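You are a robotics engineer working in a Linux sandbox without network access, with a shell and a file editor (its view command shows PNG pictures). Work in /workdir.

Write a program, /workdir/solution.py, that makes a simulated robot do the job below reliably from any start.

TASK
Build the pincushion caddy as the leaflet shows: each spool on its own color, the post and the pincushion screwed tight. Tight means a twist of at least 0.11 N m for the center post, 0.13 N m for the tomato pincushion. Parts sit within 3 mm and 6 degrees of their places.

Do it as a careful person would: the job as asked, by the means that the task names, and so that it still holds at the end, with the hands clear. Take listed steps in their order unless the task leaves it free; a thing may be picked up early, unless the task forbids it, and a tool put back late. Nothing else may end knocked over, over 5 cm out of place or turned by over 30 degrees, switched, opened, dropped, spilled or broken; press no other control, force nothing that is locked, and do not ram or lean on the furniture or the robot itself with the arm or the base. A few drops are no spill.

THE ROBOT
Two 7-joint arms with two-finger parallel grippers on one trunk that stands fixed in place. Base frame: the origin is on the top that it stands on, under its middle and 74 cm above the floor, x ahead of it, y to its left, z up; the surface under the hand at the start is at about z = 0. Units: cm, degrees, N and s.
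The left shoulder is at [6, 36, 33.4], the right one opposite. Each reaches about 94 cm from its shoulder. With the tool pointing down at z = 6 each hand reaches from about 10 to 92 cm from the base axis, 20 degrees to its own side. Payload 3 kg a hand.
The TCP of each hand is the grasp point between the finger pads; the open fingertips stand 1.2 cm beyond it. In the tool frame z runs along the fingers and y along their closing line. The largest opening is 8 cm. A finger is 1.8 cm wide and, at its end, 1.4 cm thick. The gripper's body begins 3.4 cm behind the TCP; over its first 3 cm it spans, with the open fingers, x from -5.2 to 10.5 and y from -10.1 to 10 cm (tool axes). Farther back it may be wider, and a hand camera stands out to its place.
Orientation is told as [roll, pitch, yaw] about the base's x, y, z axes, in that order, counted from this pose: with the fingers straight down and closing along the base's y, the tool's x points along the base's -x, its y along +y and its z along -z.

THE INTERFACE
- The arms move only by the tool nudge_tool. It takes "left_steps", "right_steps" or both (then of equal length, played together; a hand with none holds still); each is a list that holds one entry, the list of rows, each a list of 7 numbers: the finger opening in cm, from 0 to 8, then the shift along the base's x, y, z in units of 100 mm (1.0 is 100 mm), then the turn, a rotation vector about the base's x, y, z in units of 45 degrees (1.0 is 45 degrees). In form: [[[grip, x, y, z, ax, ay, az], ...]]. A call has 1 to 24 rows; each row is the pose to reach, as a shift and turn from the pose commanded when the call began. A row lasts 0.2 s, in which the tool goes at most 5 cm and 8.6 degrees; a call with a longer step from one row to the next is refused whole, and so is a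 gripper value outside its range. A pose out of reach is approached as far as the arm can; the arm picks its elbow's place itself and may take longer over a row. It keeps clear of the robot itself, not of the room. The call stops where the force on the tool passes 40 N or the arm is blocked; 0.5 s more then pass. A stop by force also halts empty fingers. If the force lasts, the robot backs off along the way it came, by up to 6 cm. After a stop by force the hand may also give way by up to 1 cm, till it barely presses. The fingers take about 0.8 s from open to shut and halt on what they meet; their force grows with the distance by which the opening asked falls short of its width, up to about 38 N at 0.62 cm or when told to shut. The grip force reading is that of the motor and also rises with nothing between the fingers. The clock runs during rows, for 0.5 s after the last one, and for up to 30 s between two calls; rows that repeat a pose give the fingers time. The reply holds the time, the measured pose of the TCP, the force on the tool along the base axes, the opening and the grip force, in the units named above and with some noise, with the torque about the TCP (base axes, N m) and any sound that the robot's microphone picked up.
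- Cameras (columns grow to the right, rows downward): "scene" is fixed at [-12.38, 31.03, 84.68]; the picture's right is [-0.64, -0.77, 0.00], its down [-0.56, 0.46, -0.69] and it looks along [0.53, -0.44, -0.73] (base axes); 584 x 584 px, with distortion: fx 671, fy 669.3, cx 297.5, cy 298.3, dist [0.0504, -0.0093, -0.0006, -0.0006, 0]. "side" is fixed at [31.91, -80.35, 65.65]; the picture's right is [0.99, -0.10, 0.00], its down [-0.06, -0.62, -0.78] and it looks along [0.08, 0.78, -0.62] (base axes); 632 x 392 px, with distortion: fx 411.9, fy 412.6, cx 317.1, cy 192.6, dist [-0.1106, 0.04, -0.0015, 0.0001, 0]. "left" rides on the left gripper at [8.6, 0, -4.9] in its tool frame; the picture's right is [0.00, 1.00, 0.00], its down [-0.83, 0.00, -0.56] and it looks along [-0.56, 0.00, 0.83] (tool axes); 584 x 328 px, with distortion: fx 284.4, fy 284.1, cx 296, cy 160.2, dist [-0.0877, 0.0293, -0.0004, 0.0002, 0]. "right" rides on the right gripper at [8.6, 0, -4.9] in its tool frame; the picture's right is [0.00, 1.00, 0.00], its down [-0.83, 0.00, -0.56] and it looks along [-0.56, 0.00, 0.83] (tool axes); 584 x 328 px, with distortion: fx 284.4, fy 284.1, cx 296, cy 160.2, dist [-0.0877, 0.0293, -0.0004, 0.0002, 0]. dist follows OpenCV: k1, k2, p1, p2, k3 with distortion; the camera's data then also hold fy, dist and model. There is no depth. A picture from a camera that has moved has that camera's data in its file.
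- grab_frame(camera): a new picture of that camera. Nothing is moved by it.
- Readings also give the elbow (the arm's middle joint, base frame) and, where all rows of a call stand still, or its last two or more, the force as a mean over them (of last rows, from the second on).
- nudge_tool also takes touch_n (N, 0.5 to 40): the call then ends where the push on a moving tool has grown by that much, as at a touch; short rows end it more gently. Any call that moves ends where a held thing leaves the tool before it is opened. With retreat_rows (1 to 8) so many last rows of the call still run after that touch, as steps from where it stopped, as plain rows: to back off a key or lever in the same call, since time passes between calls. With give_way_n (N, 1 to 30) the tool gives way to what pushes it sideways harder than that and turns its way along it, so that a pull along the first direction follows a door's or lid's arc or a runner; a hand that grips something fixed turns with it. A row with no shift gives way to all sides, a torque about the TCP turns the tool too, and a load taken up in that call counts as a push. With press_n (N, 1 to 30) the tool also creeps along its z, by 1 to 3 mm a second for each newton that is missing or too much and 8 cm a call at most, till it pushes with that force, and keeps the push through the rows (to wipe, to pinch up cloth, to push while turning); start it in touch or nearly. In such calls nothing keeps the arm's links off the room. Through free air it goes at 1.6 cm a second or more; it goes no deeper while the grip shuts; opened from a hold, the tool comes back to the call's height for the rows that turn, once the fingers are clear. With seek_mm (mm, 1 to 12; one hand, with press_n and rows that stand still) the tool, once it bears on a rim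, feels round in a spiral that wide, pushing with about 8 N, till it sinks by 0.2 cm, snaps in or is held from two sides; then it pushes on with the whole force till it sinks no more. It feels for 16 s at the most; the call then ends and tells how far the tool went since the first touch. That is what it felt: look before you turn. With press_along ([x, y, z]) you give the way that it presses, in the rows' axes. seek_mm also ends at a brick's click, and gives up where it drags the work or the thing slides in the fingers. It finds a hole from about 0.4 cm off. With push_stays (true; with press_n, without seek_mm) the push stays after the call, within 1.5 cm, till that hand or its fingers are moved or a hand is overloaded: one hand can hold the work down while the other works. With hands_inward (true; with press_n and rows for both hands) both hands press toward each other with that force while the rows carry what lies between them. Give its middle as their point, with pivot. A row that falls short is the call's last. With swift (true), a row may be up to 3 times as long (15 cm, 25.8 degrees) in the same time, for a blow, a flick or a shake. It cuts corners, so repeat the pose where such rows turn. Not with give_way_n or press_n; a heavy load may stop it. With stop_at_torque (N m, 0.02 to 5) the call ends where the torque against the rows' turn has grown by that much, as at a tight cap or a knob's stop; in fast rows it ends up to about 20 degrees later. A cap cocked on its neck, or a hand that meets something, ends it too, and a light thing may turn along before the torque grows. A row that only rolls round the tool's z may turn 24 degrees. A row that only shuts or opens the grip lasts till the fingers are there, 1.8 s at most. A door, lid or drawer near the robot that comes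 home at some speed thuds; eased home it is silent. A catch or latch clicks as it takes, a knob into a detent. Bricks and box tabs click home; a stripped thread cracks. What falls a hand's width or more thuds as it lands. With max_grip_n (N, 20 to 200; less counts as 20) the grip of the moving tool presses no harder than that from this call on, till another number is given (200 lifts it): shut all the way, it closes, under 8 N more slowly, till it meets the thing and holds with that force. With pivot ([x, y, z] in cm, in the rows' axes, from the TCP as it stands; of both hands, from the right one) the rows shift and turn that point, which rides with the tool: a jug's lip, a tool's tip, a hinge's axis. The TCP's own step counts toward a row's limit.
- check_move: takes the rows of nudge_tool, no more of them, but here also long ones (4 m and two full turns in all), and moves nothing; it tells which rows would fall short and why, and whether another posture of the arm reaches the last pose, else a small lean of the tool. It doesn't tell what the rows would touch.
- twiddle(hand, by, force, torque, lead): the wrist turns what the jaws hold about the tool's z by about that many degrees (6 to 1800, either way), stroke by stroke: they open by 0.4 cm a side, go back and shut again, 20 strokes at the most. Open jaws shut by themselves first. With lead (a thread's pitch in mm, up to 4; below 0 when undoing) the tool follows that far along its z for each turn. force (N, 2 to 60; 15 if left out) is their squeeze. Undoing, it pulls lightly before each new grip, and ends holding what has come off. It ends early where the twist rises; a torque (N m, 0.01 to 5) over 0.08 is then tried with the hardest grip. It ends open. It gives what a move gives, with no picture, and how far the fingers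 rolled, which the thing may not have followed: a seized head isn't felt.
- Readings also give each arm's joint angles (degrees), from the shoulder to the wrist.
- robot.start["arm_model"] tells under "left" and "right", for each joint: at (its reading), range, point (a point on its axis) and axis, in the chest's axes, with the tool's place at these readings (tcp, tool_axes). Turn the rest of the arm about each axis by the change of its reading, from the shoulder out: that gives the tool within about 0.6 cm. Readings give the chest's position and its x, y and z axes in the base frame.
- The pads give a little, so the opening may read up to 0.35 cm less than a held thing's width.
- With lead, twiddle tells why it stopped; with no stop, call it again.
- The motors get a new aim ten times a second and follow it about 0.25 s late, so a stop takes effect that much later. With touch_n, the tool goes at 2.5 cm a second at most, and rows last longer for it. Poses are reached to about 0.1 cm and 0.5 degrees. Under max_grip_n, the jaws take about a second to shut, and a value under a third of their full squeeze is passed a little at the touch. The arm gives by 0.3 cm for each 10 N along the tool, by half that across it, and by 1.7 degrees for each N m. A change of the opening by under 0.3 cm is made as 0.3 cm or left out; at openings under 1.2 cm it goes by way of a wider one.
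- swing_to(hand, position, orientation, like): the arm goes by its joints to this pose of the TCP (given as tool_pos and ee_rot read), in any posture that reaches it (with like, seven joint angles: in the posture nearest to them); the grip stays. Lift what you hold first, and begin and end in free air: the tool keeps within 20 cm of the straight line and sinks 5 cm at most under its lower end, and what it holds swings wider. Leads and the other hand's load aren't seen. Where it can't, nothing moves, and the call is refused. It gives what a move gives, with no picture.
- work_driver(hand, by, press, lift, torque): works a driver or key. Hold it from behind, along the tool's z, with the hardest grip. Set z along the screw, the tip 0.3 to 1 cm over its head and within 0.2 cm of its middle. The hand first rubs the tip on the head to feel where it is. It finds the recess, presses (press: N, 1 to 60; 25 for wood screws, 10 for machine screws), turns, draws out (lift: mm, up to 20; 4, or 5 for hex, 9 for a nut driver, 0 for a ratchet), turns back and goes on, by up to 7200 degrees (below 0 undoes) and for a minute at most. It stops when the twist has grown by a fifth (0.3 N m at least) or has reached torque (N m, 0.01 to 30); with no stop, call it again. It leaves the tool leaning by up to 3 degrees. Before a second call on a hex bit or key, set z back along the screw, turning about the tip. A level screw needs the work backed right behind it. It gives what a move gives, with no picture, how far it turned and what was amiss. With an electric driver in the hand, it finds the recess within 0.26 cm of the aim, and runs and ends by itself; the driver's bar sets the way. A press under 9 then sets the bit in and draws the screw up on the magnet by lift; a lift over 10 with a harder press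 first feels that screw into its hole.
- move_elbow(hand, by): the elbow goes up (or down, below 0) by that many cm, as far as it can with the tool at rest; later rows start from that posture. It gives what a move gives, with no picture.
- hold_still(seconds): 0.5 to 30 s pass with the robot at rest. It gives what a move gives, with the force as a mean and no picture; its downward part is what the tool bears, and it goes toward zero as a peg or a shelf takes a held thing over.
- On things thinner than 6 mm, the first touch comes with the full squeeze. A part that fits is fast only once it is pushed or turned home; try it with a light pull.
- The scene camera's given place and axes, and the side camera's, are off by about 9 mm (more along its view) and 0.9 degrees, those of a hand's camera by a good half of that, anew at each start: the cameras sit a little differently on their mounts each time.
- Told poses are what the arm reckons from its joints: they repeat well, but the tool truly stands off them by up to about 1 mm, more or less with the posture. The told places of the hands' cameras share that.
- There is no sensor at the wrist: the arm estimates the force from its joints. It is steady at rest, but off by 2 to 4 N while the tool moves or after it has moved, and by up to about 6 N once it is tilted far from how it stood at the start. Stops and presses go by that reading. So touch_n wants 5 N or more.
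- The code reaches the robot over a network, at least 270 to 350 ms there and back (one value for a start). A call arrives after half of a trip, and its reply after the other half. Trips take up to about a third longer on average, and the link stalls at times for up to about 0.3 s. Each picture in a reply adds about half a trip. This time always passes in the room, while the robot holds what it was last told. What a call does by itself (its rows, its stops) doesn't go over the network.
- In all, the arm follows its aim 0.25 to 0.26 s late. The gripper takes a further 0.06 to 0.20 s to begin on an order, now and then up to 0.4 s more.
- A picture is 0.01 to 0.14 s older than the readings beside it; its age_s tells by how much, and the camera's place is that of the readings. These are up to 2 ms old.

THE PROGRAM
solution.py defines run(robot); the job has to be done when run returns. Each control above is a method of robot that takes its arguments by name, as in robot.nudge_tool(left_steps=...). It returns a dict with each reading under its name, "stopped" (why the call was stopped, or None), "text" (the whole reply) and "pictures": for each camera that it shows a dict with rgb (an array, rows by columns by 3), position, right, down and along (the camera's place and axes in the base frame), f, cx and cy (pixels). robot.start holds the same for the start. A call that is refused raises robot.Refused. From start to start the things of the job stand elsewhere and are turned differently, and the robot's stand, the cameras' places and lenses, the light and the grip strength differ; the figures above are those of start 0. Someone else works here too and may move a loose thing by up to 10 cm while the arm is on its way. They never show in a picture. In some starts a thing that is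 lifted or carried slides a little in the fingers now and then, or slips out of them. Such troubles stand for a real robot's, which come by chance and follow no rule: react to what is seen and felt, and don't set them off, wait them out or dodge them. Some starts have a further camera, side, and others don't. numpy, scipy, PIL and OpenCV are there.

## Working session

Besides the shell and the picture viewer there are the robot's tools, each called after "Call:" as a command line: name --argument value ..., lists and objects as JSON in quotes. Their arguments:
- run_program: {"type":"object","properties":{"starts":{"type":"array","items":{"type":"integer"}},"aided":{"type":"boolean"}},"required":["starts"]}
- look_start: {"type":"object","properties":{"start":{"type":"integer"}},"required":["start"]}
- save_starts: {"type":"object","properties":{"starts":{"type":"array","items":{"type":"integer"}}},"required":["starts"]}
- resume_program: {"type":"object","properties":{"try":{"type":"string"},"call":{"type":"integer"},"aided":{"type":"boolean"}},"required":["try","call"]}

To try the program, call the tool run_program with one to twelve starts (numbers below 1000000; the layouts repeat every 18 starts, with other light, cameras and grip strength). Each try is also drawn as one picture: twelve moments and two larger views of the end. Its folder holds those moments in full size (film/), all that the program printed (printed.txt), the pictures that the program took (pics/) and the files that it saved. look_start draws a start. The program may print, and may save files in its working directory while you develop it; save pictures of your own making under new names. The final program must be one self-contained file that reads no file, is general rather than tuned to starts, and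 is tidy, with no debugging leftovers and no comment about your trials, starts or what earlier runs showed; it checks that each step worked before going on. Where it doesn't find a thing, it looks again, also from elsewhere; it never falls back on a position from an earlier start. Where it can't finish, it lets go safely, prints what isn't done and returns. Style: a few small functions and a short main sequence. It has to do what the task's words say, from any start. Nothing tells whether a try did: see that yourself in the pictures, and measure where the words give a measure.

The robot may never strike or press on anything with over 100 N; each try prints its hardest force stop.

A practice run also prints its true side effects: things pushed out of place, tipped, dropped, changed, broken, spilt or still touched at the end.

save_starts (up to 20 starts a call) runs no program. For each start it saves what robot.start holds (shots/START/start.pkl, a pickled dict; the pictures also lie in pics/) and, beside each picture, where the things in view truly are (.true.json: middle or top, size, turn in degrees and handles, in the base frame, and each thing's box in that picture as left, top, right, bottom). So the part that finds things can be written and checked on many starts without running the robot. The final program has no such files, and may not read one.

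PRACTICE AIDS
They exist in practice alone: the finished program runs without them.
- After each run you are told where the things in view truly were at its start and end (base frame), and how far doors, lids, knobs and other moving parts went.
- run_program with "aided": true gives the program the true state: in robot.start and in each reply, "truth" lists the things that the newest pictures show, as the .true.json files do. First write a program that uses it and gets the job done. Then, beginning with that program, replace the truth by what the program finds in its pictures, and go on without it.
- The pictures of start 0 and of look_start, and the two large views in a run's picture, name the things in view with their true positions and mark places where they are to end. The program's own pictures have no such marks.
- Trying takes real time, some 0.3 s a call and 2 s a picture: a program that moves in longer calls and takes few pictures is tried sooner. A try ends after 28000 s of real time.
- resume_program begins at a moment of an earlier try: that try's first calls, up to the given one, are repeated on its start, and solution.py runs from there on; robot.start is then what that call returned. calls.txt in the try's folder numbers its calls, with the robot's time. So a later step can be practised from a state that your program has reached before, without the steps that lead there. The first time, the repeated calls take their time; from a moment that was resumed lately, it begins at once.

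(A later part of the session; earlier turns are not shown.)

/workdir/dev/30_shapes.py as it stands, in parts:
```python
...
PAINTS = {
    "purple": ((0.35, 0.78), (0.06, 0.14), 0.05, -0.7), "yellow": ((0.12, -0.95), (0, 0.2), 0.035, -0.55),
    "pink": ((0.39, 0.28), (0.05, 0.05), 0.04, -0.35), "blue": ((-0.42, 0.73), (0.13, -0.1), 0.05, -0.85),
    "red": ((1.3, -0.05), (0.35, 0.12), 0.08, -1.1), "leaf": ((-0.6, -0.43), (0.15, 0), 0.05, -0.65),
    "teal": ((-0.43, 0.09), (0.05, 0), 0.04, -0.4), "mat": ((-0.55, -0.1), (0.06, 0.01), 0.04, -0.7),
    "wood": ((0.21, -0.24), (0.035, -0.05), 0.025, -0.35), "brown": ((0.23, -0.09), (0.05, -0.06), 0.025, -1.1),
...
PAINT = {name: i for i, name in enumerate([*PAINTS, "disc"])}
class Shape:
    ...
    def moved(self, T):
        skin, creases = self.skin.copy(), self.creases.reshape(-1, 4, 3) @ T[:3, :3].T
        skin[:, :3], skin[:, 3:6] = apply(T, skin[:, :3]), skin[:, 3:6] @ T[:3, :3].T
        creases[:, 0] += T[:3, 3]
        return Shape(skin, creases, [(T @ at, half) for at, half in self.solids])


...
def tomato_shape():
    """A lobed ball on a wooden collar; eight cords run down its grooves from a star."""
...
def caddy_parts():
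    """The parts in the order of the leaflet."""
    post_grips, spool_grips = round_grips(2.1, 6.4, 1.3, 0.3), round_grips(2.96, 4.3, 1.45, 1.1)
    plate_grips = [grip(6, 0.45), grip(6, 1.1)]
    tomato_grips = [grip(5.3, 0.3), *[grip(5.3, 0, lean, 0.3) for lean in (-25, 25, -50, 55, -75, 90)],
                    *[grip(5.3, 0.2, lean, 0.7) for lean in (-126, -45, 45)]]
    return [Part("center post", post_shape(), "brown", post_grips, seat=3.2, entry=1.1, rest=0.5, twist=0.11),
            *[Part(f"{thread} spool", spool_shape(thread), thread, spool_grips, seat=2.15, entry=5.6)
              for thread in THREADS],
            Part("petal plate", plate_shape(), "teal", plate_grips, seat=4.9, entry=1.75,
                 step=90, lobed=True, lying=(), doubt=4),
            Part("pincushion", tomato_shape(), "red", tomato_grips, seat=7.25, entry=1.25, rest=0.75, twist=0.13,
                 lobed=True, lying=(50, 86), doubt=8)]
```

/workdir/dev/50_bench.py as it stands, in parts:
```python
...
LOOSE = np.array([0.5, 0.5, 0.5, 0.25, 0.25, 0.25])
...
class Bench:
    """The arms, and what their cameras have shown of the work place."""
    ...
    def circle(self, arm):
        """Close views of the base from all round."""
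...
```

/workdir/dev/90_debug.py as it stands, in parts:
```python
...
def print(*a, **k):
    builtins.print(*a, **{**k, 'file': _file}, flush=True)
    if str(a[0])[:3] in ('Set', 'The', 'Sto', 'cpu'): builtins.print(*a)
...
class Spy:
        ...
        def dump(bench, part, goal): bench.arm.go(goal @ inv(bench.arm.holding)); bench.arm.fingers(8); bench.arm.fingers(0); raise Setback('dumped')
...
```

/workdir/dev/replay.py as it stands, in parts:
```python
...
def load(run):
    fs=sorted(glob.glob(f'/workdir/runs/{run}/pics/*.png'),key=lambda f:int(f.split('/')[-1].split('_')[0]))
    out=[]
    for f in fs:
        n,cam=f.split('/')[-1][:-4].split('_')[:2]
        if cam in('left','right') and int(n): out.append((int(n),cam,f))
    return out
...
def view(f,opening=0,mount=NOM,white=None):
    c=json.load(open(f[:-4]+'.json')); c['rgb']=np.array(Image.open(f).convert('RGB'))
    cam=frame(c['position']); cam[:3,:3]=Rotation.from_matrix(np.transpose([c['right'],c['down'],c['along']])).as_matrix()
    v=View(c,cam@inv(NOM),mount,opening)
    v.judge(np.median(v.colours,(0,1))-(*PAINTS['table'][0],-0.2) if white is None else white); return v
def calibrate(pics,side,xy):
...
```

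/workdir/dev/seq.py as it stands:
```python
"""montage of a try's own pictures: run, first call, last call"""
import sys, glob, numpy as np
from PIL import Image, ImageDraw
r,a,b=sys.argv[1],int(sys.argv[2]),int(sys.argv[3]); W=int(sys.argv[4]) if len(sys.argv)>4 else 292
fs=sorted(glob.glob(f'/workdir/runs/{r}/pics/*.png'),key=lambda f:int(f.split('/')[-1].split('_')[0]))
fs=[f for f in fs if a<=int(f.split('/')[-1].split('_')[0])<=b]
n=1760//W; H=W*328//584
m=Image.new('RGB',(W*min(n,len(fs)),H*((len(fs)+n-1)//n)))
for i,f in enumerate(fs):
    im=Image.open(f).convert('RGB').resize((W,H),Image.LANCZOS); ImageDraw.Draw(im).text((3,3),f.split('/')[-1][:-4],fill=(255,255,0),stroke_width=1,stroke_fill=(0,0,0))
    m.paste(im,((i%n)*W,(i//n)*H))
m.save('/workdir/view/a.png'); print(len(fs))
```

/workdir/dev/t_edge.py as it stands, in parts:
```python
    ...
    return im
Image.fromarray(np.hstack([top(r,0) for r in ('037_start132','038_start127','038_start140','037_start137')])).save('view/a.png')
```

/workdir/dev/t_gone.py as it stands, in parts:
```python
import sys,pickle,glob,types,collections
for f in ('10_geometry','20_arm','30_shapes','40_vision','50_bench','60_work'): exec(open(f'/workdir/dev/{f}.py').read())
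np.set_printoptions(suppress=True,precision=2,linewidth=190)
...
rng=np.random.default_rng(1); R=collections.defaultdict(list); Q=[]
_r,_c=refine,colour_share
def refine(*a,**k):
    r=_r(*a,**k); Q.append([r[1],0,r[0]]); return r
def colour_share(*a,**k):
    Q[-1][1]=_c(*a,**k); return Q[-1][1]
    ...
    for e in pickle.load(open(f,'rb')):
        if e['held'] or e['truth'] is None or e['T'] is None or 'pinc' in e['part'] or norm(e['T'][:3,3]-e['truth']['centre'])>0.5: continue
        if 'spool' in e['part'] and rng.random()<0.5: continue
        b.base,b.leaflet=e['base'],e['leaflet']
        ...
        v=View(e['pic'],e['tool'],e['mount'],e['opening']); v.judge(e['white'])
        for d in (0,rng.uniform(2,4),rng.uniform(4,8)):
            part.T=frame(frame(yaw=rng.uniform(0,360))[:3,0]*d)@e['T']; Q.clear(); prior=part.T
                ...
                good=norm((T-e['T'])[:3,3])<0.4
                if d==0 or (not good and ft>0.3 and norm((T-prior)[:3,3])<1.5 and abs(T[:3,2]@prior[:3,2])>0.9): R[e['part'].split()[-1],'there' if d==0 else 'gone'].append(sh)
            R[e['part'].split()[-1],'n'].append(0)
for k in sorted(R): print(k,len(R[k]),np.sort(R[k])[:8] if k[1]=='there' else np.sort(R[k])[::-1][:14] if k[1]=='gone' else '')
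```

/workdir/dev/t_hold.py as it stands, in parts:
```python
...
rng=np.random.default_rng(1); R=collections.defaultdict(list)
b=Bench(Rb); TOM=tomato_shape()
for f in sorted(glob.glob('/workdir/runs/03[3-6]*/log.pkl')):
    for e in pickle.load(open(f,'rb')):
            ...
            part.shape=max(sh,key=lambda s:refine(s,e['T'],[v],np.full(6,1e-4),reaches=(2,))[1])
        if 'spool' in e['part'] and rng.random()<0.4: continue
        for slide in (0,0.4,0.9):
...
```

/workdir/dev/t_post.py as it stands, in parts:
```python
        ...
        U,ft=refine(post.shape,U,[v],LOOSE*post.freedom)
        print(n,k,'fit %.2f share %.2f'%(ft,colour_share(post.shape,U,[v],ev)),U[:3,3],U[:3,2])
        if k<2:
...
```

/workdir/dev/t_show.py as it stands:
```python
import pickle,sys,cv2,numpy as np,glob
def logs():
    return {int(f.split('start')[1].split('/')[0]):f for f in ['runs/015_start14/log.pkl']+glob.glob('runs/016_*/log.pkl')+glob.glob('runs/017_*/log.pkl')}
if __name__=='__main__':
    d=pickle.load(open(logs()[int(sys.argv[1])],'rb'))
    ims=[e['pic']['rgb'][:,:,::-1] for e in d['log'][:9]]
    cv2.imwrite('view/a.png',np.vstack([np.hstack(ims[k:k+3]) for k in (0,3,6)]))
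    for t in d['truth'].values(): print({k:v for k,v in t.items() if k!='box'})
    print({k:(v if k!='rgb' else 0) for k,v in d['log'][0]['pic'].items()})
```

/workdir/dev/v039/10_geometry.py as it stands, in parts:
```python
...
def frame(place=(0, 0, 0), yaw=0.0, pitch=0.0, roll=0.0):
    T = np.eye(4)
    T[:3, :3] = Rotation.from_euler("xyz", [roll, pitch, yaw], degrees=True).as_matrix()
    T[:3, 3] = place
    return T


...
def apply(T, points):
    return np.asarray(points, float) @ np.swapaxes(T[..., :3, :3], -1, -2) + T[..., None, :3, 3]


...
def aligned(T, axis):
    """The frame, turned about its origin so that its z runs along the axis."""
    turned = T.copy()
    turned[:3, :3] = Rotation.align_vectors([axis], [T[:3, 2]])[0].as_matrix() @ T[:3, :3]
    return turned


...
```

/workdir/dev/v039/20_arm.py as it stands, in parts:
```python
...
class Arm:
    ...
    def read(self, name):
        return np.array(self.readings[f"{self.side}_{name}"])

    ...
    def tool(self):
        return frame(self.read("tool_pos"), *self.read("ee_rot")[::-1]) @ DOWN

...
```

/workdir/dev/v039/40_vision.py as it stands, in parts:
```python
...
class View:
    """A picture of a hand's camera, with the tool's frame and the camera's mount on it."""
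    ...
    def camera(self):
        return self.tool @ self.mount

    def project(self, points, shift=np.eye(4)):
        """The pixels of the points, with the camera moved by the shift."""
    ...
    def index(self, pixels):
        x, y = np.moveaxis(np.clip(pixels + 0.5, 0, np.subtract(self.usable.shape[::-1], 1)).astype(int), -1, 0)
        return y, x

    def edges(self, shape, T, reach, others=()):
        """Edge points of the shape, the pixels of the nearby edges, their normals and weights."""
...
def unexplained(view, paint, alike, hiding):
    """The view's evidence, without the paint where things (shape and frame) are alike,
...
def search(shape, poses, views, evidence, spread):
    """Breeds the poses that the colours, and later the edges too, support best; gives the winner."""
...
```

View /workdir/view/b.png

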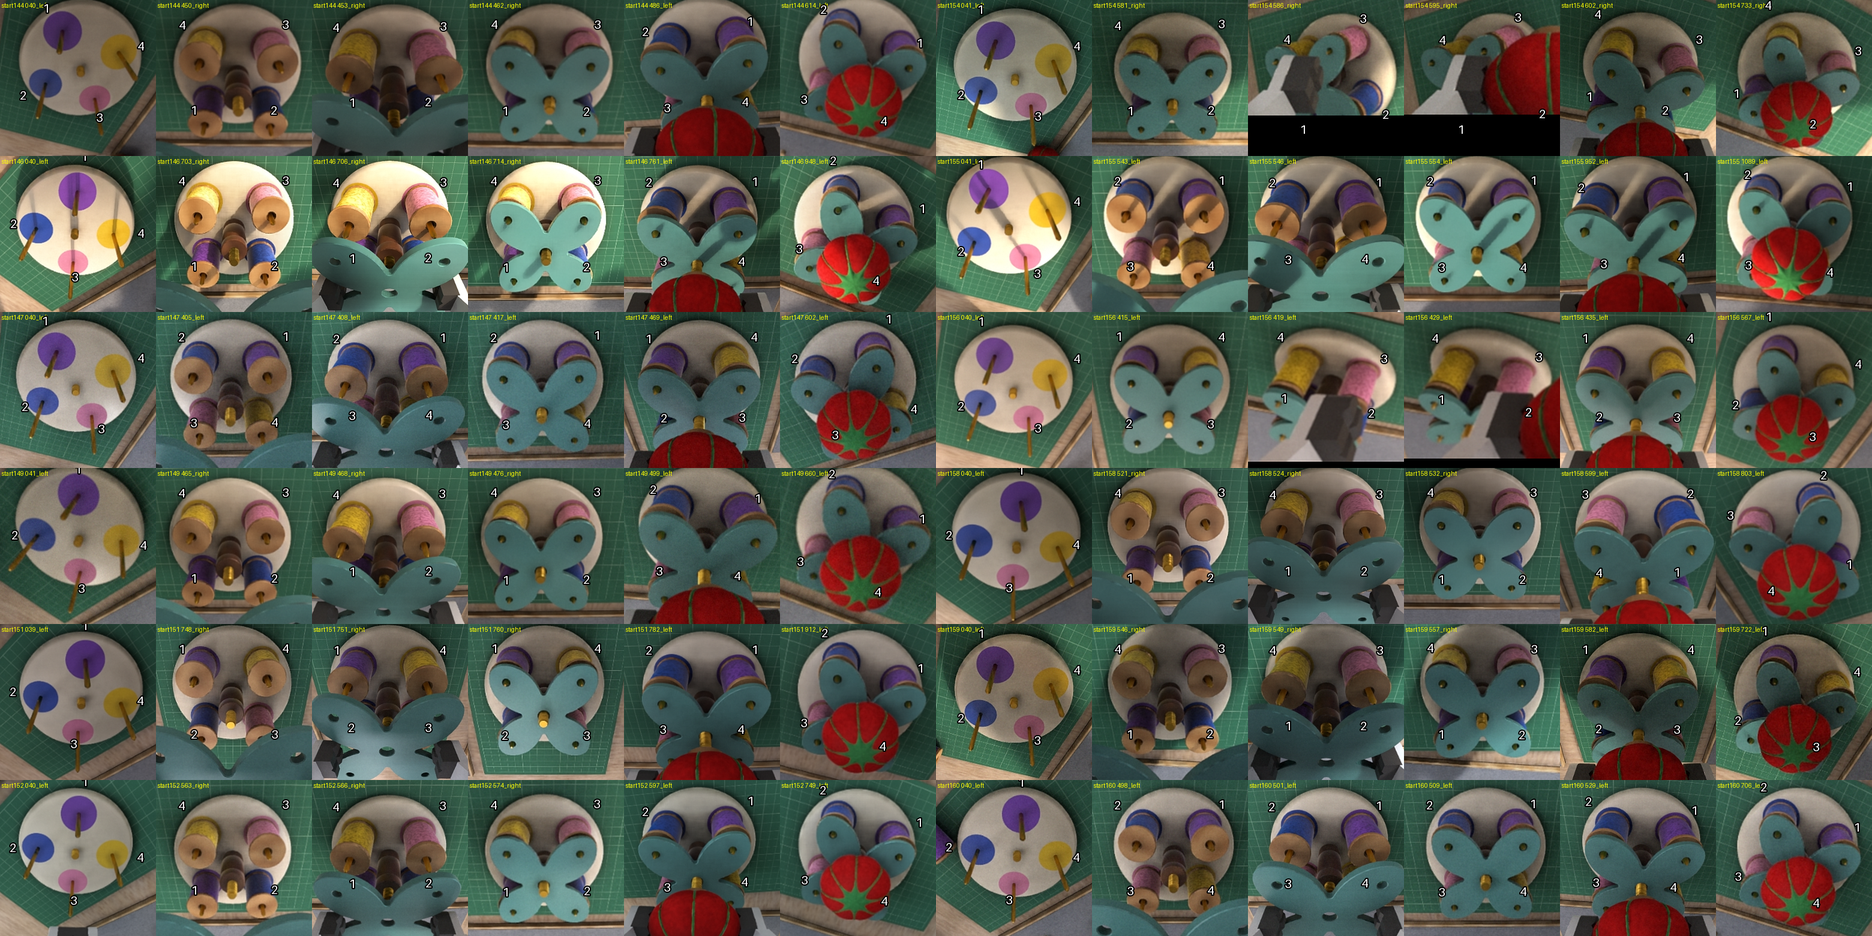

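View /workdir/view/a.png

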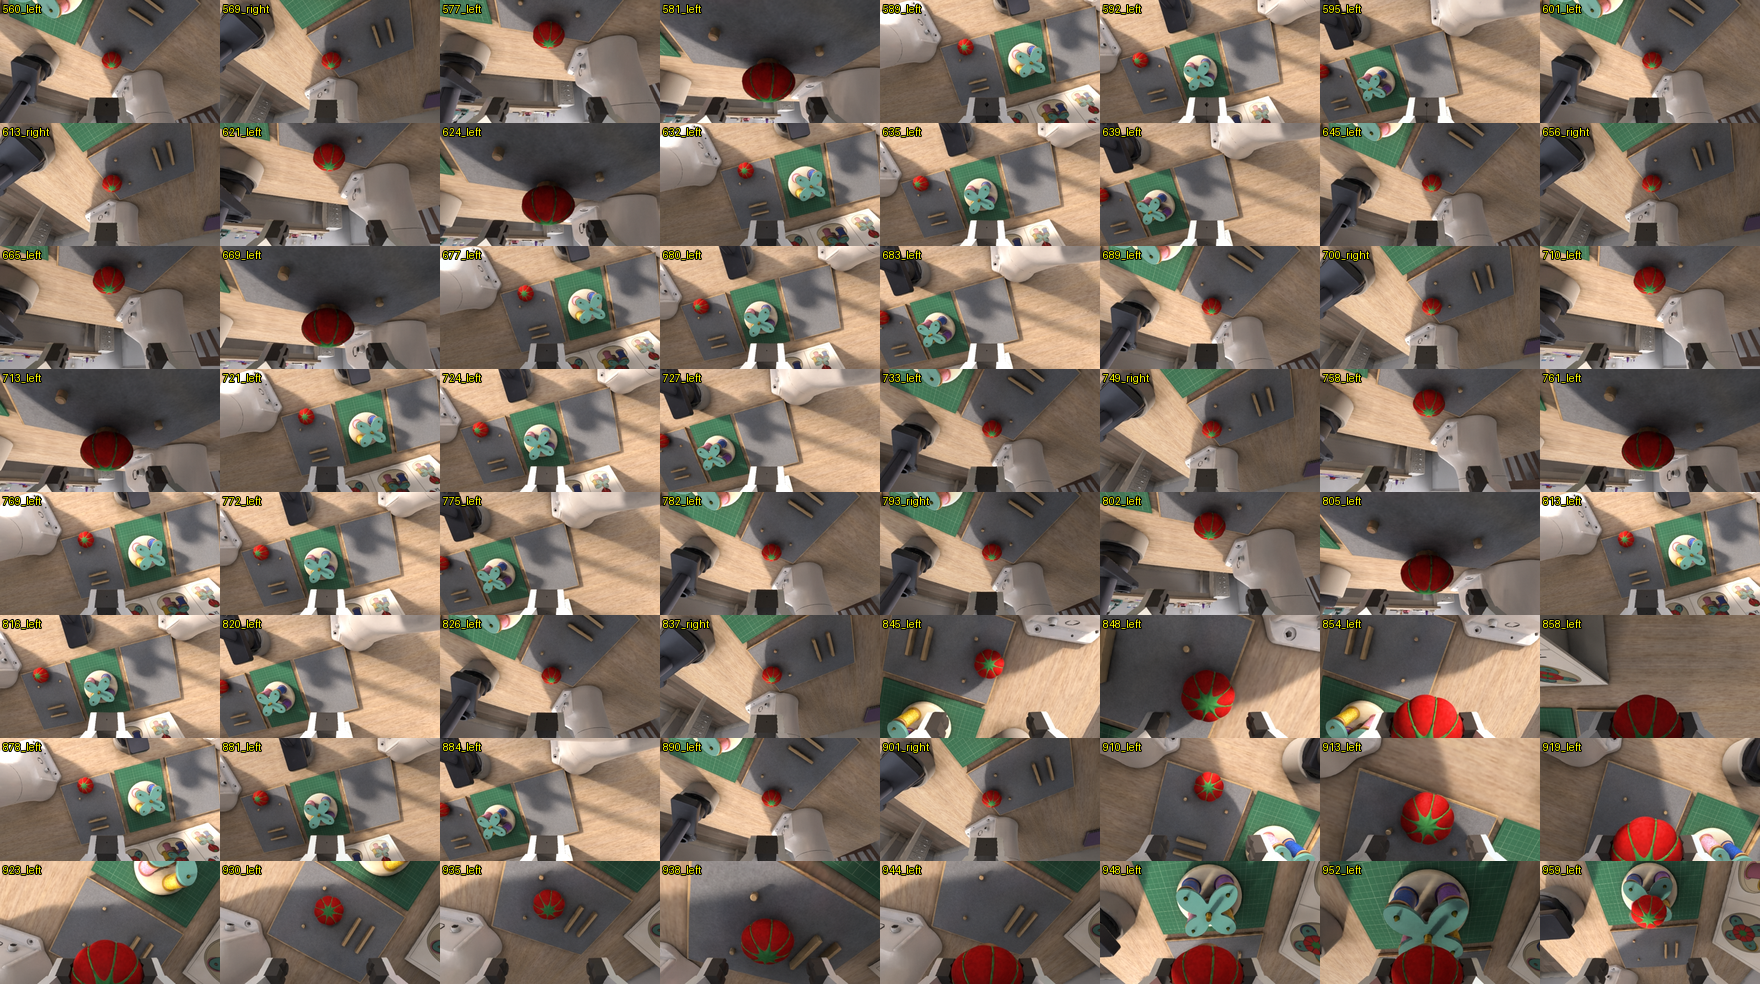

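```bash
cd /workdir && export OMP_NUM_THREADS=1 OPENBLAS_NUM_THREADS=1; cat > dev/t_155.py <<'EOF'
import sys; sys.path.insert(0,'/workdir/dev')
from replay import *
run='042_start155'; pics=load(run)
base,mount,white,fit=calibrate(pics,'left',(22,1)); print(fit,white)
tom=caddy_parts()[6]
F=lambda n,o=0:view([f for k,c,f in pics if k==n][0],o,mount,white)
vs=[F(560),F(577,7)]
ev=[unexplained(v,'red',[],[]) for v in vs]
st=np.array([frame((12,-18.1,3.1),yaw) for yaw in range(0,45,3)])
T=search(tom.shape,st,vs,ev,LOOSE*(1,1,1,.01,.01,1)); T,ft=refine(tom.shape,T,vs,LOOSE*tom.freedom); print(ft,T[:3,3],T[:3,2])
tiles=[]
for n in (577,581,624,805,858):
    v=F(n,7); ev=[unexplained(v,'red',[],[])]
    if n==858:
        v.usable=v.inside; ev=[unexplained(v,'red',[],[])]
        T=max((refine(tom.shape,search(tom.shape,(v.tool@inv(tom.grips[k][1])@frame(yaw=y))[None],[v],ev,LOOSE*.5),[v],LOOSE) for k in (1,2) for y in range(0,45,9)),key=lambda r:r[1])[0]
    for k in range(3):
        U=T if not k else search(tom.shape,T[None],[v],ev,LOOSE)
        U,ft=refine(tom.shape,U,[v],LOOSE*tom.freedom)
        w=v.edges(tom.shape,U,1.5)[3]
        print(n,k,'fit %.2f share %.2f'%(ft,colour_share(tom.shape,U,[v],ev)),U[:3,3],U[:3,2],'mean weight %.2f'%w.mean())
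        if k==0:
            im=cv2.resize(v.rgb,None,fx=2,fy=2)
            _,px,_,w=v.edges(tom.shape,U,1.5)
            for p,ww in zip(px,w): cv2.circle(im,tuple(np.int32(p*2+.5)),1,(0,int(255*ww),255-int(255*ww)),-1)
            c=np.int32(v.project(T[None,:3,3])[0]*2); y0=min(max(c[1]-170,0),656-340)
            e=cv2.resize(np.uint8((v.evidence[PAINT['red']]+1)*127),None,fx=2,fy=2)
            tiles.append(np.vstack([im[y0:y0+340,c[0]-185:c[0]+185],np.dstack([e]*3)[y0:y0+340,c[0]-185:c[0]+185]]))
Image.fromarray(np.hstack(tiles)).save('view/b.png')
EOF
python3 dev/t_155.py; python3 dev/seq.py 041_start146 290 560 220
```

```text
0.9893297041087328 [ 0.1  -0.16  5.42]
0.8024860388911874 [ 11.86 -18.     3.06] [ 0.   -0.01  1.  ]
577 0 fit 0.85 share 0.48 [ 11.83 -18.     3.03] [ 0.   -0.01  1.  ] mean weight 0.96
577 1 fit 0.85 share 0.36 [ 11.83 -18.     3.03] [ 0.   -0.01  1.  ] mean weight 0.96
577 2 fit 0.85 share 0.37 [ 11.83 -18.     3.03] [ 0.   -0.01  1.  ] mean weight 0.96
581 0 fit 0.61 share -0.17 [ 11.92 -18.01   3.14] [ 0.04 -0.01  1.  ] mean weight 0.81
581 1 fit 0.60 share -0.19 [ 11.92 -18.01   3.14] [ 0.04 -0.01  1.  ] mean weight 0.81
581 2 fit 0.61 share -0.20 [ 11.92 -18.01   3.14] [ 0.03 -0.01  1.  ] mean weight 0.81
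624 0 fit 0.59 share -0.11 [ 11.92 -18.05   3.13] [ 0.02 -0.    1.  ] mean weight 0.80
624 1 fit 0.55 share -0.10 [ 11.93 -18.02   3.15] [ 0.03 -0.    1.  ] mean weight 0.80
624 2 fit 0.49 share -0.25 [ 11.97 -18.02   3.17] [ 0.05 -0.03  1.  ] mean weight 0.71
805 0 fit 0.61 share 0.05 [ 11.94 -18.02   3.15] [ 0.04 -0.01  1.  ] mean weight 0.80
805 1 fit 0.61 share 0.04 [ 11.94 -18.02   3.15] [ 0.04 -0.01  1.  ] mean weight 0.80
805 2 fit 0.61 share -0.02 [ 11.94 -18.02   3.15] [ 0.04 -0.01  1.  ] mean weight 0.80
858 0 fit 0.77 share -0.06 [ 41.02 -26.4   15.75] [ 0.01 -0.    1.  ] mean weight 0.95
858 1 fit 0.70 share 0.10 [ 41.02 -26.41  15.67] [-0.03  0.    1.  ] mean weight 0.89
858 2 fit 0.37 share -0.13 [ 41.11 -26.41  15.24] [-0.19  0.01  0.98] mean weight 0.53
38
```

View /workdir/view/b.png

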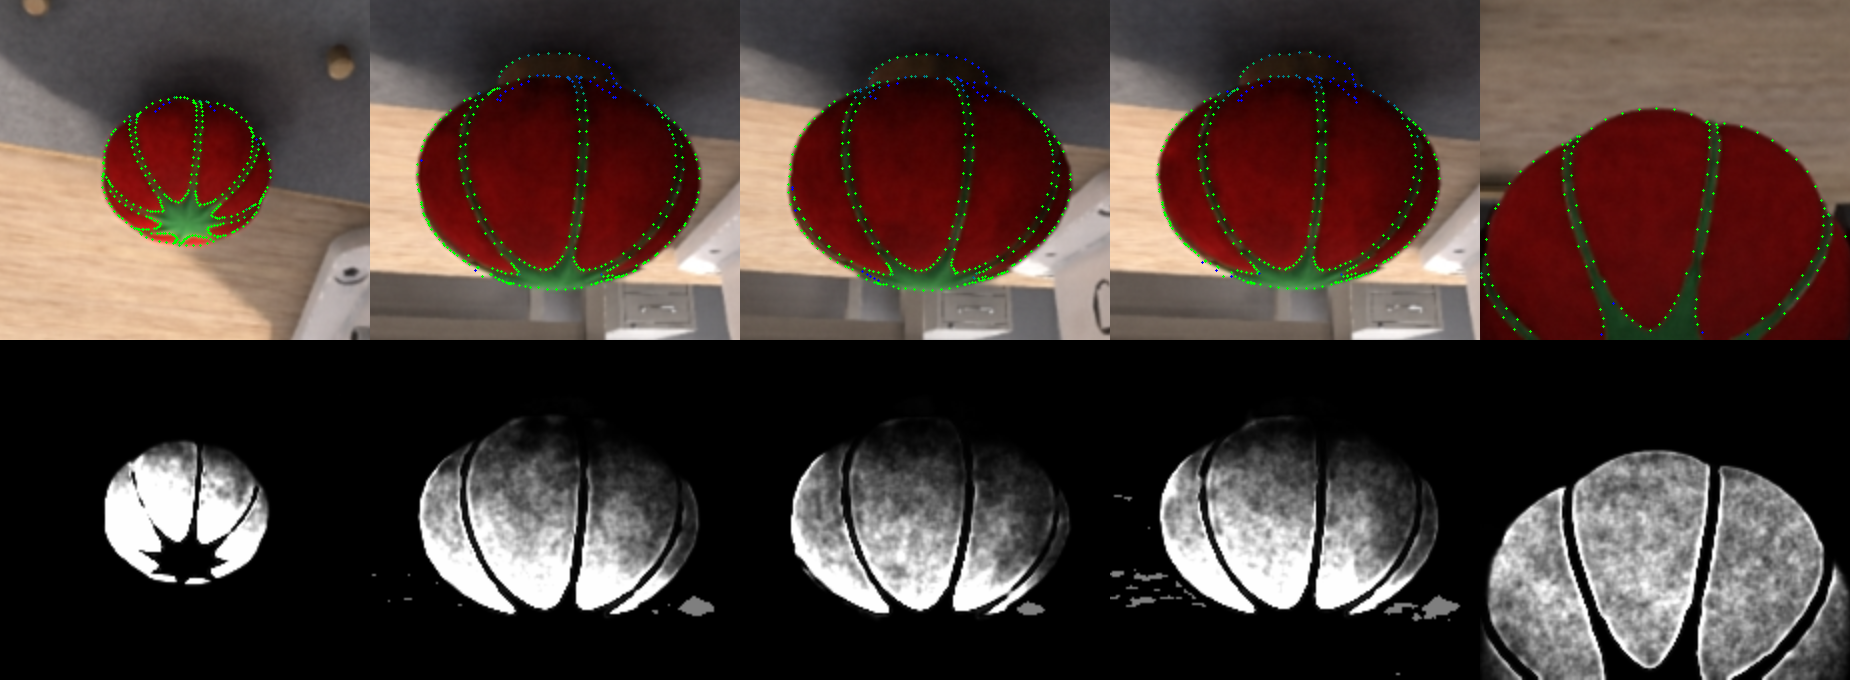

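View /workdir/view/a.png

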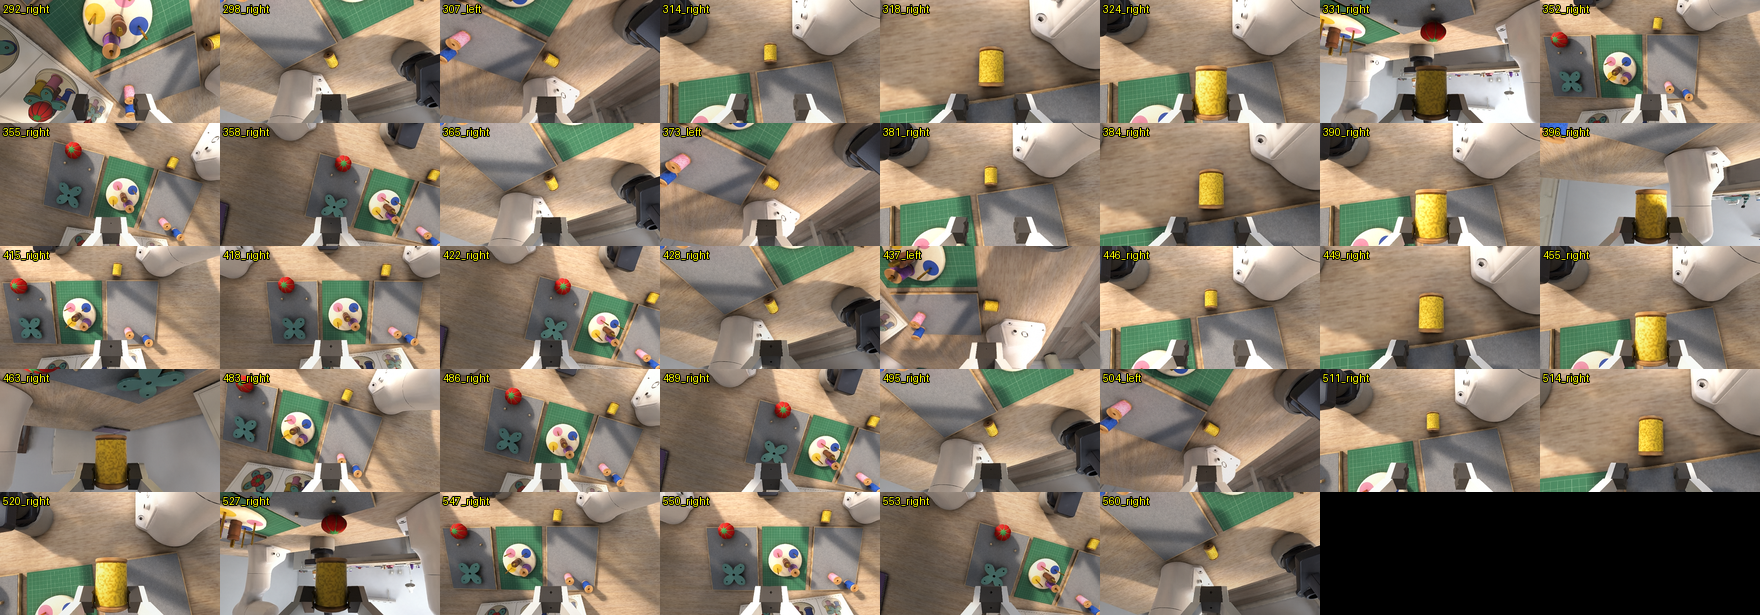

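```bash
cd /workdir && export OMP_NUM_THREADS=1 OPENBLAS_NUM_THREADS=1; cat > dev/t_146.py <<'EOF'
import sys; sys.path.insert(0,'/workdir/dev')
from replay import *
run='041_start146'; pics=load(run)
base,mount,white,fit=calibrate(pics,'right',(27,6)); print(fit,white)
sp=caddy_parts()[2]
F=lambda n,o=0:view([f for k,c,f in pics if k==n][0],o,mount,white)
H=None
for n in (324,331,396,463,527):
    v=F(n,3); v.usable=v.inside; ev=[unexplained(v,'yellow',[],[])]
    if H is None:
        H=inv(v.tool)@max((refine(sp.shape,search(sp.shape,(v.tool@inv(g[1]))[None],[v],ev,LOOSE*.3),[v],LOOSE) for g in sp.grips[:16]),key=lambda r:r[1])[0]; print(H)
    closing=np.abs(H[1,:3]); spread=np.r_[0.52-0.5*closing,0.005+0.2*closing]
    for k in range(3):
        U=v.tool@H if not k else search(sp.shape,(v.tool@H)[None],[v],ev,spread)
        U,ft=refine(sp.shape,U,[v],spread*sp.freedom)
        print(n,k,'fit %.2f share %.2f'%(ft,colour_share(sp.shape,U,[v],ev)),(inv(v.tool)@U)[:3,3])
    print('   colour',np.median(v.colours[200:260,280:320],(0,1))-white,PAINTS['yellow'],np.median(v.rgb[200:260,280:320],(0,1)))
v=F(355)
for name,(x,y) in dict(table_shade=(60,200),table_sun=(400,60),felt_shade=(215,160),felt_sun=(455,235)).items(): print(name,np.median(v.colours[y-5:y+5,x-5:x+5],(0,1))-white)
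run='042_start155'; pics=load(run)
base,mount,white,fit=calibrate(pics,'left',(22,1))
for n,(x,y) in ((581,(290,210)),(858,(290,290)),(854,(290,290)),(944,(290,290))):
    v=F(n); print(n,np.median(v.colours[y-20:y+20,x-30:x+30],(0,1))-white,np.median(v.rgb[y-20:y+20,x-30:x+30],(0,1)),PAINTS['red'])
v=F(858); print('table shade',np.median(v.colours[60:100,350:450],(0,1))-white); v=F(854); print('table sun',np.median(v.colours[160:200,450:500],(0,1))-white, PAINTS['table'])
EOF
python3 dev/t_146.py; sed -n 1,60p dev/t_off.py
```

```text
0.9902666406843288 [ 0.04 -0.15  5.5 ]
[[-0.71 -0.03 -0.71  0.79]
 [-0.03  1.   -0.01 -0.01]
 [ 0.71  0.02 -0.71  1.47]
 [ 0.    0.    0.    1.  ]]
324 0 fit 0.90 share 0.63 [ 0.79 -0.01  1.47]
324 1 fit 0.91 share 0.66 [ 0.79 -0.01  1.47]
324 2 fit 0.90 share 0.67 [ 0.79 -0.02  1.47]
   colour [ 0.12 -0.91 -0.43] ((0.12, -0.95), (0, 0.2), 0.035, -0.55) [241. 203.  61.]
331 0 fit 0.87 share 0.13 [ 0.78 -0.01  1.48]
331 1 fit 0.87 share 0.04 [ 0.78 -0.01  1.48]
331 2 fit 0.86 share 0.00 [ 0.78 -0.01  1.48]
   colour [ 0.18 -0.84 -1.28] ((0.12, -0.95), (0, 0.2), 0.035, -0.55) [98. 76. 21.]
396 0 fit 0.89 share -0.17 [ 0.73 -0.01  1.46]
396 1 fit 0.89 share -0.29 [ 0.73 -0.01  1.46]
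396 2 fit 0.88 share -0.14 [ 0.73 -0.01  1.46]
   colour [ 0.2  -0.93 -1.04] ((0.12, -0.95), (0, 0.2), 0.035, -0.55) [133. 102.  28.]
463 0 fit 0.89 share 0.00 [ 0.77 -0.03  1.48]
463 1 fit 0.90 share -0.11 [ 0.77 -0.03  1.48]
463 2 fit 0.89 share 0.01 [ 0.77 -0.02  1.48]
   colour [ 0.21 -1.   -0.96] ((0.12, -0.95), (0, 0.2), 0.035, -0.55) [151. 116.  28.]
527 0 fit 0.84 share -0.02 [ 0.8  -0.01  1.47]
527 1 fit 0.87 share -0.16 [ 0.8  -0.01  1.48]
527 2 fit 0.85 share -0.03 [ 0.8  -0.01  1.47]
   colour [ 0.2  -0.87 -1.3 ] ((0.12, -0.95), (0, 0.2), 0.035, -0.55) [99. 75. 19.]
table_shade [ 0.11 -0.03 -0.8 ]
table_sun [ 0.1  -0.   -0.49]
felt_shade [-0.04  0.17 -0.95]
felt_sun [-0.    0.13 -0.37]
581 [ 1.62  0.11 -2.03] [81.  5.  4.] ((1.3, -0.05), (0.35, 0.12), 0.08, -1.1)
858 [ 1.45  0.14 -1.85] [87.  9.  9.] ((1.3, -0.05), (0.35, 0.12), 0.08, -1.1)
854 [ 1.51  0.04 -1.04] [227.  37.  31.] ((1.3, -0.05), (0.35, 0.12), 0.08, -1.1)
944 [ 1.64  0.13 -1.78] [109.   9.   9.] ((1.3, -0.05), (0.35, 0.12), 0.08, -1.1)
table shade [ 0.04  0.03 -0.71]
table sun [ 0.07 -0.03 -0.09] ((0.07, -0.04), (0.02, -0.03), 0.02, -0.3)
# offline: the calibration and mapping on the dataset
import sys,pickle,time
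sys.path.insert(0,'/workdir/dev')
from t_show import logs
for f in ('10_geometry','20_arm','30_shapes','40_vision','50_bench','60_work'): exec(open(f'/workdir/dev/{f}.py').read())
np.set_printoptions(suppress=True,precision=2,linewidth=190)
def pose6(T): return np.r_[T[:3,3],Rotation.from_matrix(T[:3,:3]).as_rotvec(degrees=True)]
cal=pickle.load(open('/workdir/dev/cal.pkl','rb'))
class Rb: start=pickle.load(open('/workdir/shots/13/start.pkl','rb'))
def offline(s,side,exag=1):
    d=pickle.load(open('/workdir/'+logs()[s],'rb')); b=Bench(Rb); arm=b.arms[side=='right']; b.arm=arm
    B,m=cal[s,side]; e=inv(m)@d['cam'][side]; arm.mount=m@screw_step(exag*np.r_[e[:3,3],Rotation.from_matrix(e[:3,:3]).as_rotvec()])
    def vs(tag):
        out=[View(e['pic'],e['tool'],arm.mount,e['width']) for e in d['log'] if e['side']==side and e['tag']==tag]
        for v in out: v.judge(np.median(v.colours,(0,1))-(*PAINTS['table'][0],-0.2))
        return out
    firsts=[vs('first'),[]]
    b.overlook=lambda *a: firsts.pop(0); b.sweep=lambda a: vs('survey'); b.circle=lambda a: vs('cal')[1:]
    return d,b,arm,B,m
if __name__=='__main__':
  for s in sorted(logs())[int(sys.argv[1])::2]:
    for side in ('left','right'):
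        t0=time.time(); d,b,arm,B,m=offline(s,side,float(sys.argv[2])); seen={}
        for e in d['log']:
            for t in e['truth']: seen[(t['name'],tuple(t['centre']))]=t
        try: far=b.calibrate(arm); b.map_out(far)
        except Setback as e: print(s,side,'SETBACK',e); continue
        pickle.dump((b.base,b.leaflet,b.boards,[(p.T,p.seat) for p in b.parts]),open(f'/workdir/dev/maps/{s}{side[0]}.pkl','wb'))
        t=d['truth']['caddy leaflet']
        out=f"{s} {side[0]} {np.abs(pose6(inv(m)@arm.mount)).max():.2f} leaf {pose6(inv(frame(t['centre'],t['yaw']+90))@b.leaflet)[[0,1,5]].round(1)} boards "
        for T in b.boards: out+=f"{min(np.abs(pose6(inv(frame(c,t['yaw']+90))@T)[[0,1,5]]).max() for (n,c),t in seen.items() if 'board' in n):.1f} "
        out+=''.join(str(int(np.degrees(np.arctan2(*(b.base@p.seat-b.base)[1::-1,3]))//90%4)) for p in b.parts[1:5])+' '
        for p in b.parts:
            if p.T is None: out+=f'{p.name} NONE '; continue
            tn=p.name.split()[-1]; (n,c),t=min(((k,t) for k,t in seen.items() if tn in k[0]),key=lambda kt:norm(kt[0][1]-p.T[:3,3]))
            out+=f"| {p.name[:3]} {norm(c-p.T[:3,3]):.1f}/{min(abs(tilt_of(p.T)-t['tilt']),abs(180-tilt_of(p.T)-t['tilt'])):.0f}"
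        print(out,round(time.time()-t0),flush=True)
```

```bash
cd /workdir && export OMP_NUM_THREADS=1 OPENBLAS_NUM_THREADS=1; python3 - <<'EOF'
s=open('dev/t_gone.py').read()
s=s.replace(" or 'pinc' in e['part']","").replace("if 'spool' in e['part'] and rng.random()<0.5: continue","if 'spool' in e['part'] and rng.random()<0.4: continue")
s=s.replace("""        for d in (0,rng""","""        if 'pinc' in e['part']: part.shape=max([TOM.moved(frame(yaw=y)) for y in range(0,45,5)],key=lambda s:_r(s,e['T'],[v],np.full(6,1e-4),reaches=(2,))[1])
        for d in (0,rng""").replace("b=Bench(Rb)\n","b=Bench(Rb); TOM=tomato_shape()\n")
s=s.replace("'there' if d==0 else 'gone'].append(sh)","'there' if d==0 else 'gone'].append((round(ft+sh/2,2),round(ft,2),round(sh,2),round(norm((T-e['T'])[:3,3]),1)))").replace("            R[e['part'].split()[-1],'n'].append(0)\n","")
s=s[:s.index("for k in sorted(R)")]+"for k in sorted(R): print(k,len(R[k]),*['%.2f=%.2f/%.2f(%.1f)'%r for r in (sorted(R[k])[:6] if k[1]=='there' else sorted(R[k])[::-1][:10])])\n"
open('dev/t_gone.py','w').write(s)
EOF
(timeout 570 python3 dev/t_gone.py 0 > /tmp/h1.txt 2>&1 &) ; timeout 570 python3 dev/t_gone.py 1 > /tmp/h2.txt 2>&1; sleep 8; cat /tmp/h1.txt /tmp/h2.txt
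```

```text
(no output)
```

```bash
cd /workdir && export OMP_NUM_THREADS=1 OPENBLAS_NUM_THREADS=1; (python3 dev/t_gone.py 0 > /tmp/h1.txt 2>&1 &) ; python3 dev/t_gone.py 1 > /tmp/h2.txt 2>&1; while pgrep -f t_gone.py >/dev/null; do sleep 3; done; cat /tmp/h1.txt /tmp/h2.txt
```

```text
Still running in the background as job /tmp/bash_jobs.1000/ad5d7d25226a (pid 10432).
```

```bash
cat /tmp/bash_jobs.1000/ad5d7d25226a/stdout
```

```text
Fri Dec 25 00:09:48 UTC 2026
('pincushion', 'there') 53 0.95=0.62/0.65(0.1) 0.96=0.58/0.76(0.6) 0.97=0.64/0.67(0.3) 1.00=0.73/0.53(0.1) 1.02=0.81/0.41(0.0) 1.04=0.68/0.73(0.2)
('plate', 'gone') 1 0.29=0.34/-0.10(7.2)
('plate', 'there') 27 1.11=0.65/0.93(0.0) 1.15=0.81/0.68(0.0) 1.17=0.70/0.92(0.0) 1.23=0.75/0.96(0.0) 1.27=0.79/0.96(0.0) 1.28=0.79/0.99(0.0)
('post', 'gone') 5 0.40=0.40/0.00(6.2) 0.02=0.32/-0.60(2.7) -0.11=0.35/-0.92(4.9) -0.14=0.31/-0.91(2.9) -0.19=0.31/-1.00(2.5)
('post', 'there') 51 0.82=0.49/0.66(0.0) 0.96=0.53/0.85(0.2) 0.97=0.55/0.84(0.1) 0.98=0.54/0.89(0.0) 0.98=0.59/0.77(0.1) 1.03=0.59/0.88(0.0)
('spool', 'gone') 7 0.83=0.83/0.00(5.7) 0.48=0.55/-0.12(3.3) 0.46=0.41/0.10(3.0) 0.45=0.45/0.00(7.7) 0.21=0.33/-0.25(6.1) 0.04=0.33/-0.56(2.6) -0.05=0.43/-0.96(2.8)
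('spool', 'there') 82 0.83=0.59/0.49(0.1) 0.91=0.62/0.59(0.1) 0.96=0.60/0.72(0.3) 0.96=0.69/0.53(0.2) 0.97=0.62/0.71(0.1) 0.99=0.56/0.85(0.0)
('pincushion', 'there') 61 0.86=0.58/0.57(0.2) 0.90=0.64/0.51(0.0) 0.91=0.67/0.48(0.3) 0.93=0.64/0.59(0.3) 0.97=0.79/0.35(0.1) 1.01=0.73/0.57(0.2)
('plate', 'there') 20 1.12=0.64/0.96(0.0) 1.25=0.75/1.00(0.0) 1.27=0.80/0.93(0.1) 1.29=0.81/0.97(0.0) 1.30=0.81/0.97(0.0) 1.31=0.81/0.99(0.0)
('post', 'gone') 5 0.47=0.47/0.00(5.8) 0.36=0.36/0.00(8.2) 0.36=0.33/0.05(6.7) 0.28=0.32/-0.08(7.7) -0.05=0.45/-1.00(6.7)
('post', 'there') 67 0.79=0.64/0.30(0.0) 0.85=0.48/0.75(0.1) 0.92=0.64/0.57(0.1) 0.95=0.59/0.71(0.2) 0.97=0.57/0.81(0.0) 0.98=0.58/0.81(0.0)
('spool', 'gone') 8 0.81=0.81/0.00(5.7) 0.71=0.72/-0.01(5.8) 0.52=0.53/-0.02(5.8) 0.22=0.33/-0.23(1.9) 0.21=0.40/-0.37(8.1) 0.21=0.31/-0.21(3.3) 0.17=0.67/-1.00(6.1) -0.04=0.35/-0.77(6.5)
('spool', 'there') 98 0.87=0.69/0.35(0.2) 0.88=0.52/0.72(0.1) 0.89=0.68/0.42(0.1) 0.92=0.60/0.65(0.4) 0.92=0.65/0.53(0.1) 0.94=0.59/0.70(0.5)
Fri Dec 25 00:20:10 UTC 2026
```

```bash
cd /workdir && export OMP_NUM_THREADS=1 OPENBLAS_NUM_THREADS=1; cat > dev/t_px.py <<'EOF'
# gathers the colours at the skin of parts (from logs and from replays) for quick trials of the colour model
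import sys,pickle,glob
sys.path.insert(0,'/workdir/dev')
from replay import *
P={p.name:p for p in caddy_parts()}; rng=np.random.default_rng(0); OUT=[]
def take(tag,name,v,T,white,mask):
    sh=P[name].shape; area=np.cumsum(sh.skin[:,6]); skin=sh.skin[np.searchsorted(area,(np.arange(400)+.5)/400*area[-1])]
    pts,nr=apply(T,skin[:,:3]),skin[:,3:6]@T[:3,:3].T; ray=v.camera[:3,3]-pts
    size=np.maximum((ray*nr).sum(1),0)/norm(ray,axis=1)**3; y,x=v.index(v.project(pts)); size=size*mask[y,x]; k=size>0
    if k.sum()<30: return
    by,bx=rng.integers(0,328,300),rng.integers(0,584,300)
    OUT.append(dict(tag=tag,name=name,w=size[k]/size[k].sum(),paint=skin[k,7].astype(int),c=v.colours[y,x][k]-white,glare=v.glare[y,x][k],white=white,bg=v.colours[by,bx]-white))
for f in sorted(glob.glob('/workdir/runs/0[23]*/log.pkl')):
    try: L=pickle.load(open(f,'rb'))
    except Exception as e: continue
    if not isinstance(L,list): continue
    for e in L:
        if 'white' not in e or e.get('truth') is None or e.get('T') is None or e['part'] not in P or norm(e['T'][:3,3]-e['truth']['centre'])>0.4: continue
        v=View(e['pic'],e['tool'],e['mount'],e['opening']); take(f.split('/')[-2]+':%d'%e['n'],e['part'],v,e['T'],e['white'],v.inside if e['held'] else v.usable)
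pics=load('041_start146'); base,mount,white,fit=calibrate(pics,'right',(27,6))
H=np.array([[-.707,-.03,-.707,.79],[-.03,1,-.01,-.01],[.707,.02,-.707,1.47],[0,0,0,1]])
F=lambda n,o=0:view([f for k,c,f in pics if k==n][0],o,mount,white)
for n in (331,396,463,527): v=F(n,3); take(f'X146:{n}','yellow spool',v,v.tool@H,white,v.inside)
pics=load('042_start155'); base,mount,white,fit=calibrate(pics,'left',(22,1))
for n in (581,624,669,713,761,805): v=F(n,7); take(f'X155:{n}','pincushion',v,frame((11.92,-18.02,3.14),pitch=2),white,v.usable)
v=F(858,7); take('X155:858','pincushion',v,frame((41.02,-26.4,15.75)),white,v.inside)
pics=load('038_start127'); base,mount,white,fit=calibrate(pics,'left',(27,-4))
for n in (195,231): v=F(n,3.3); take(f'X127:{n}','center post',v,aligned(frame((37.5,2.6,1.37)),(0.375,-0.93,0)),white,v.usable)
pickle.dump(OUT,open('/workdir/dev/px.pkl','wb')); print(len(OUT),len({o['tag'].split(':')[0] for o in OUT}))
EOF
time python3 dev/t_px.py
```

```text
Traceback (most recent call last):
  File "/workdir/dev/t_px.py", line 18, in <module>
    if 'white' not in e or e.get('truth') is None or e.get('T') is None or e['part'] not in P or norm(e['T'][:3,3]-e['truth']['centre'])>0.4: continue
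       ^^^^^^^^^^^^^^^^
ValueError: The truth value of an array with more than one element is ambiguous. Use a.any() or a.all()

real	0m19.953s
user	0m17.652s
sys	0m2.486s
```

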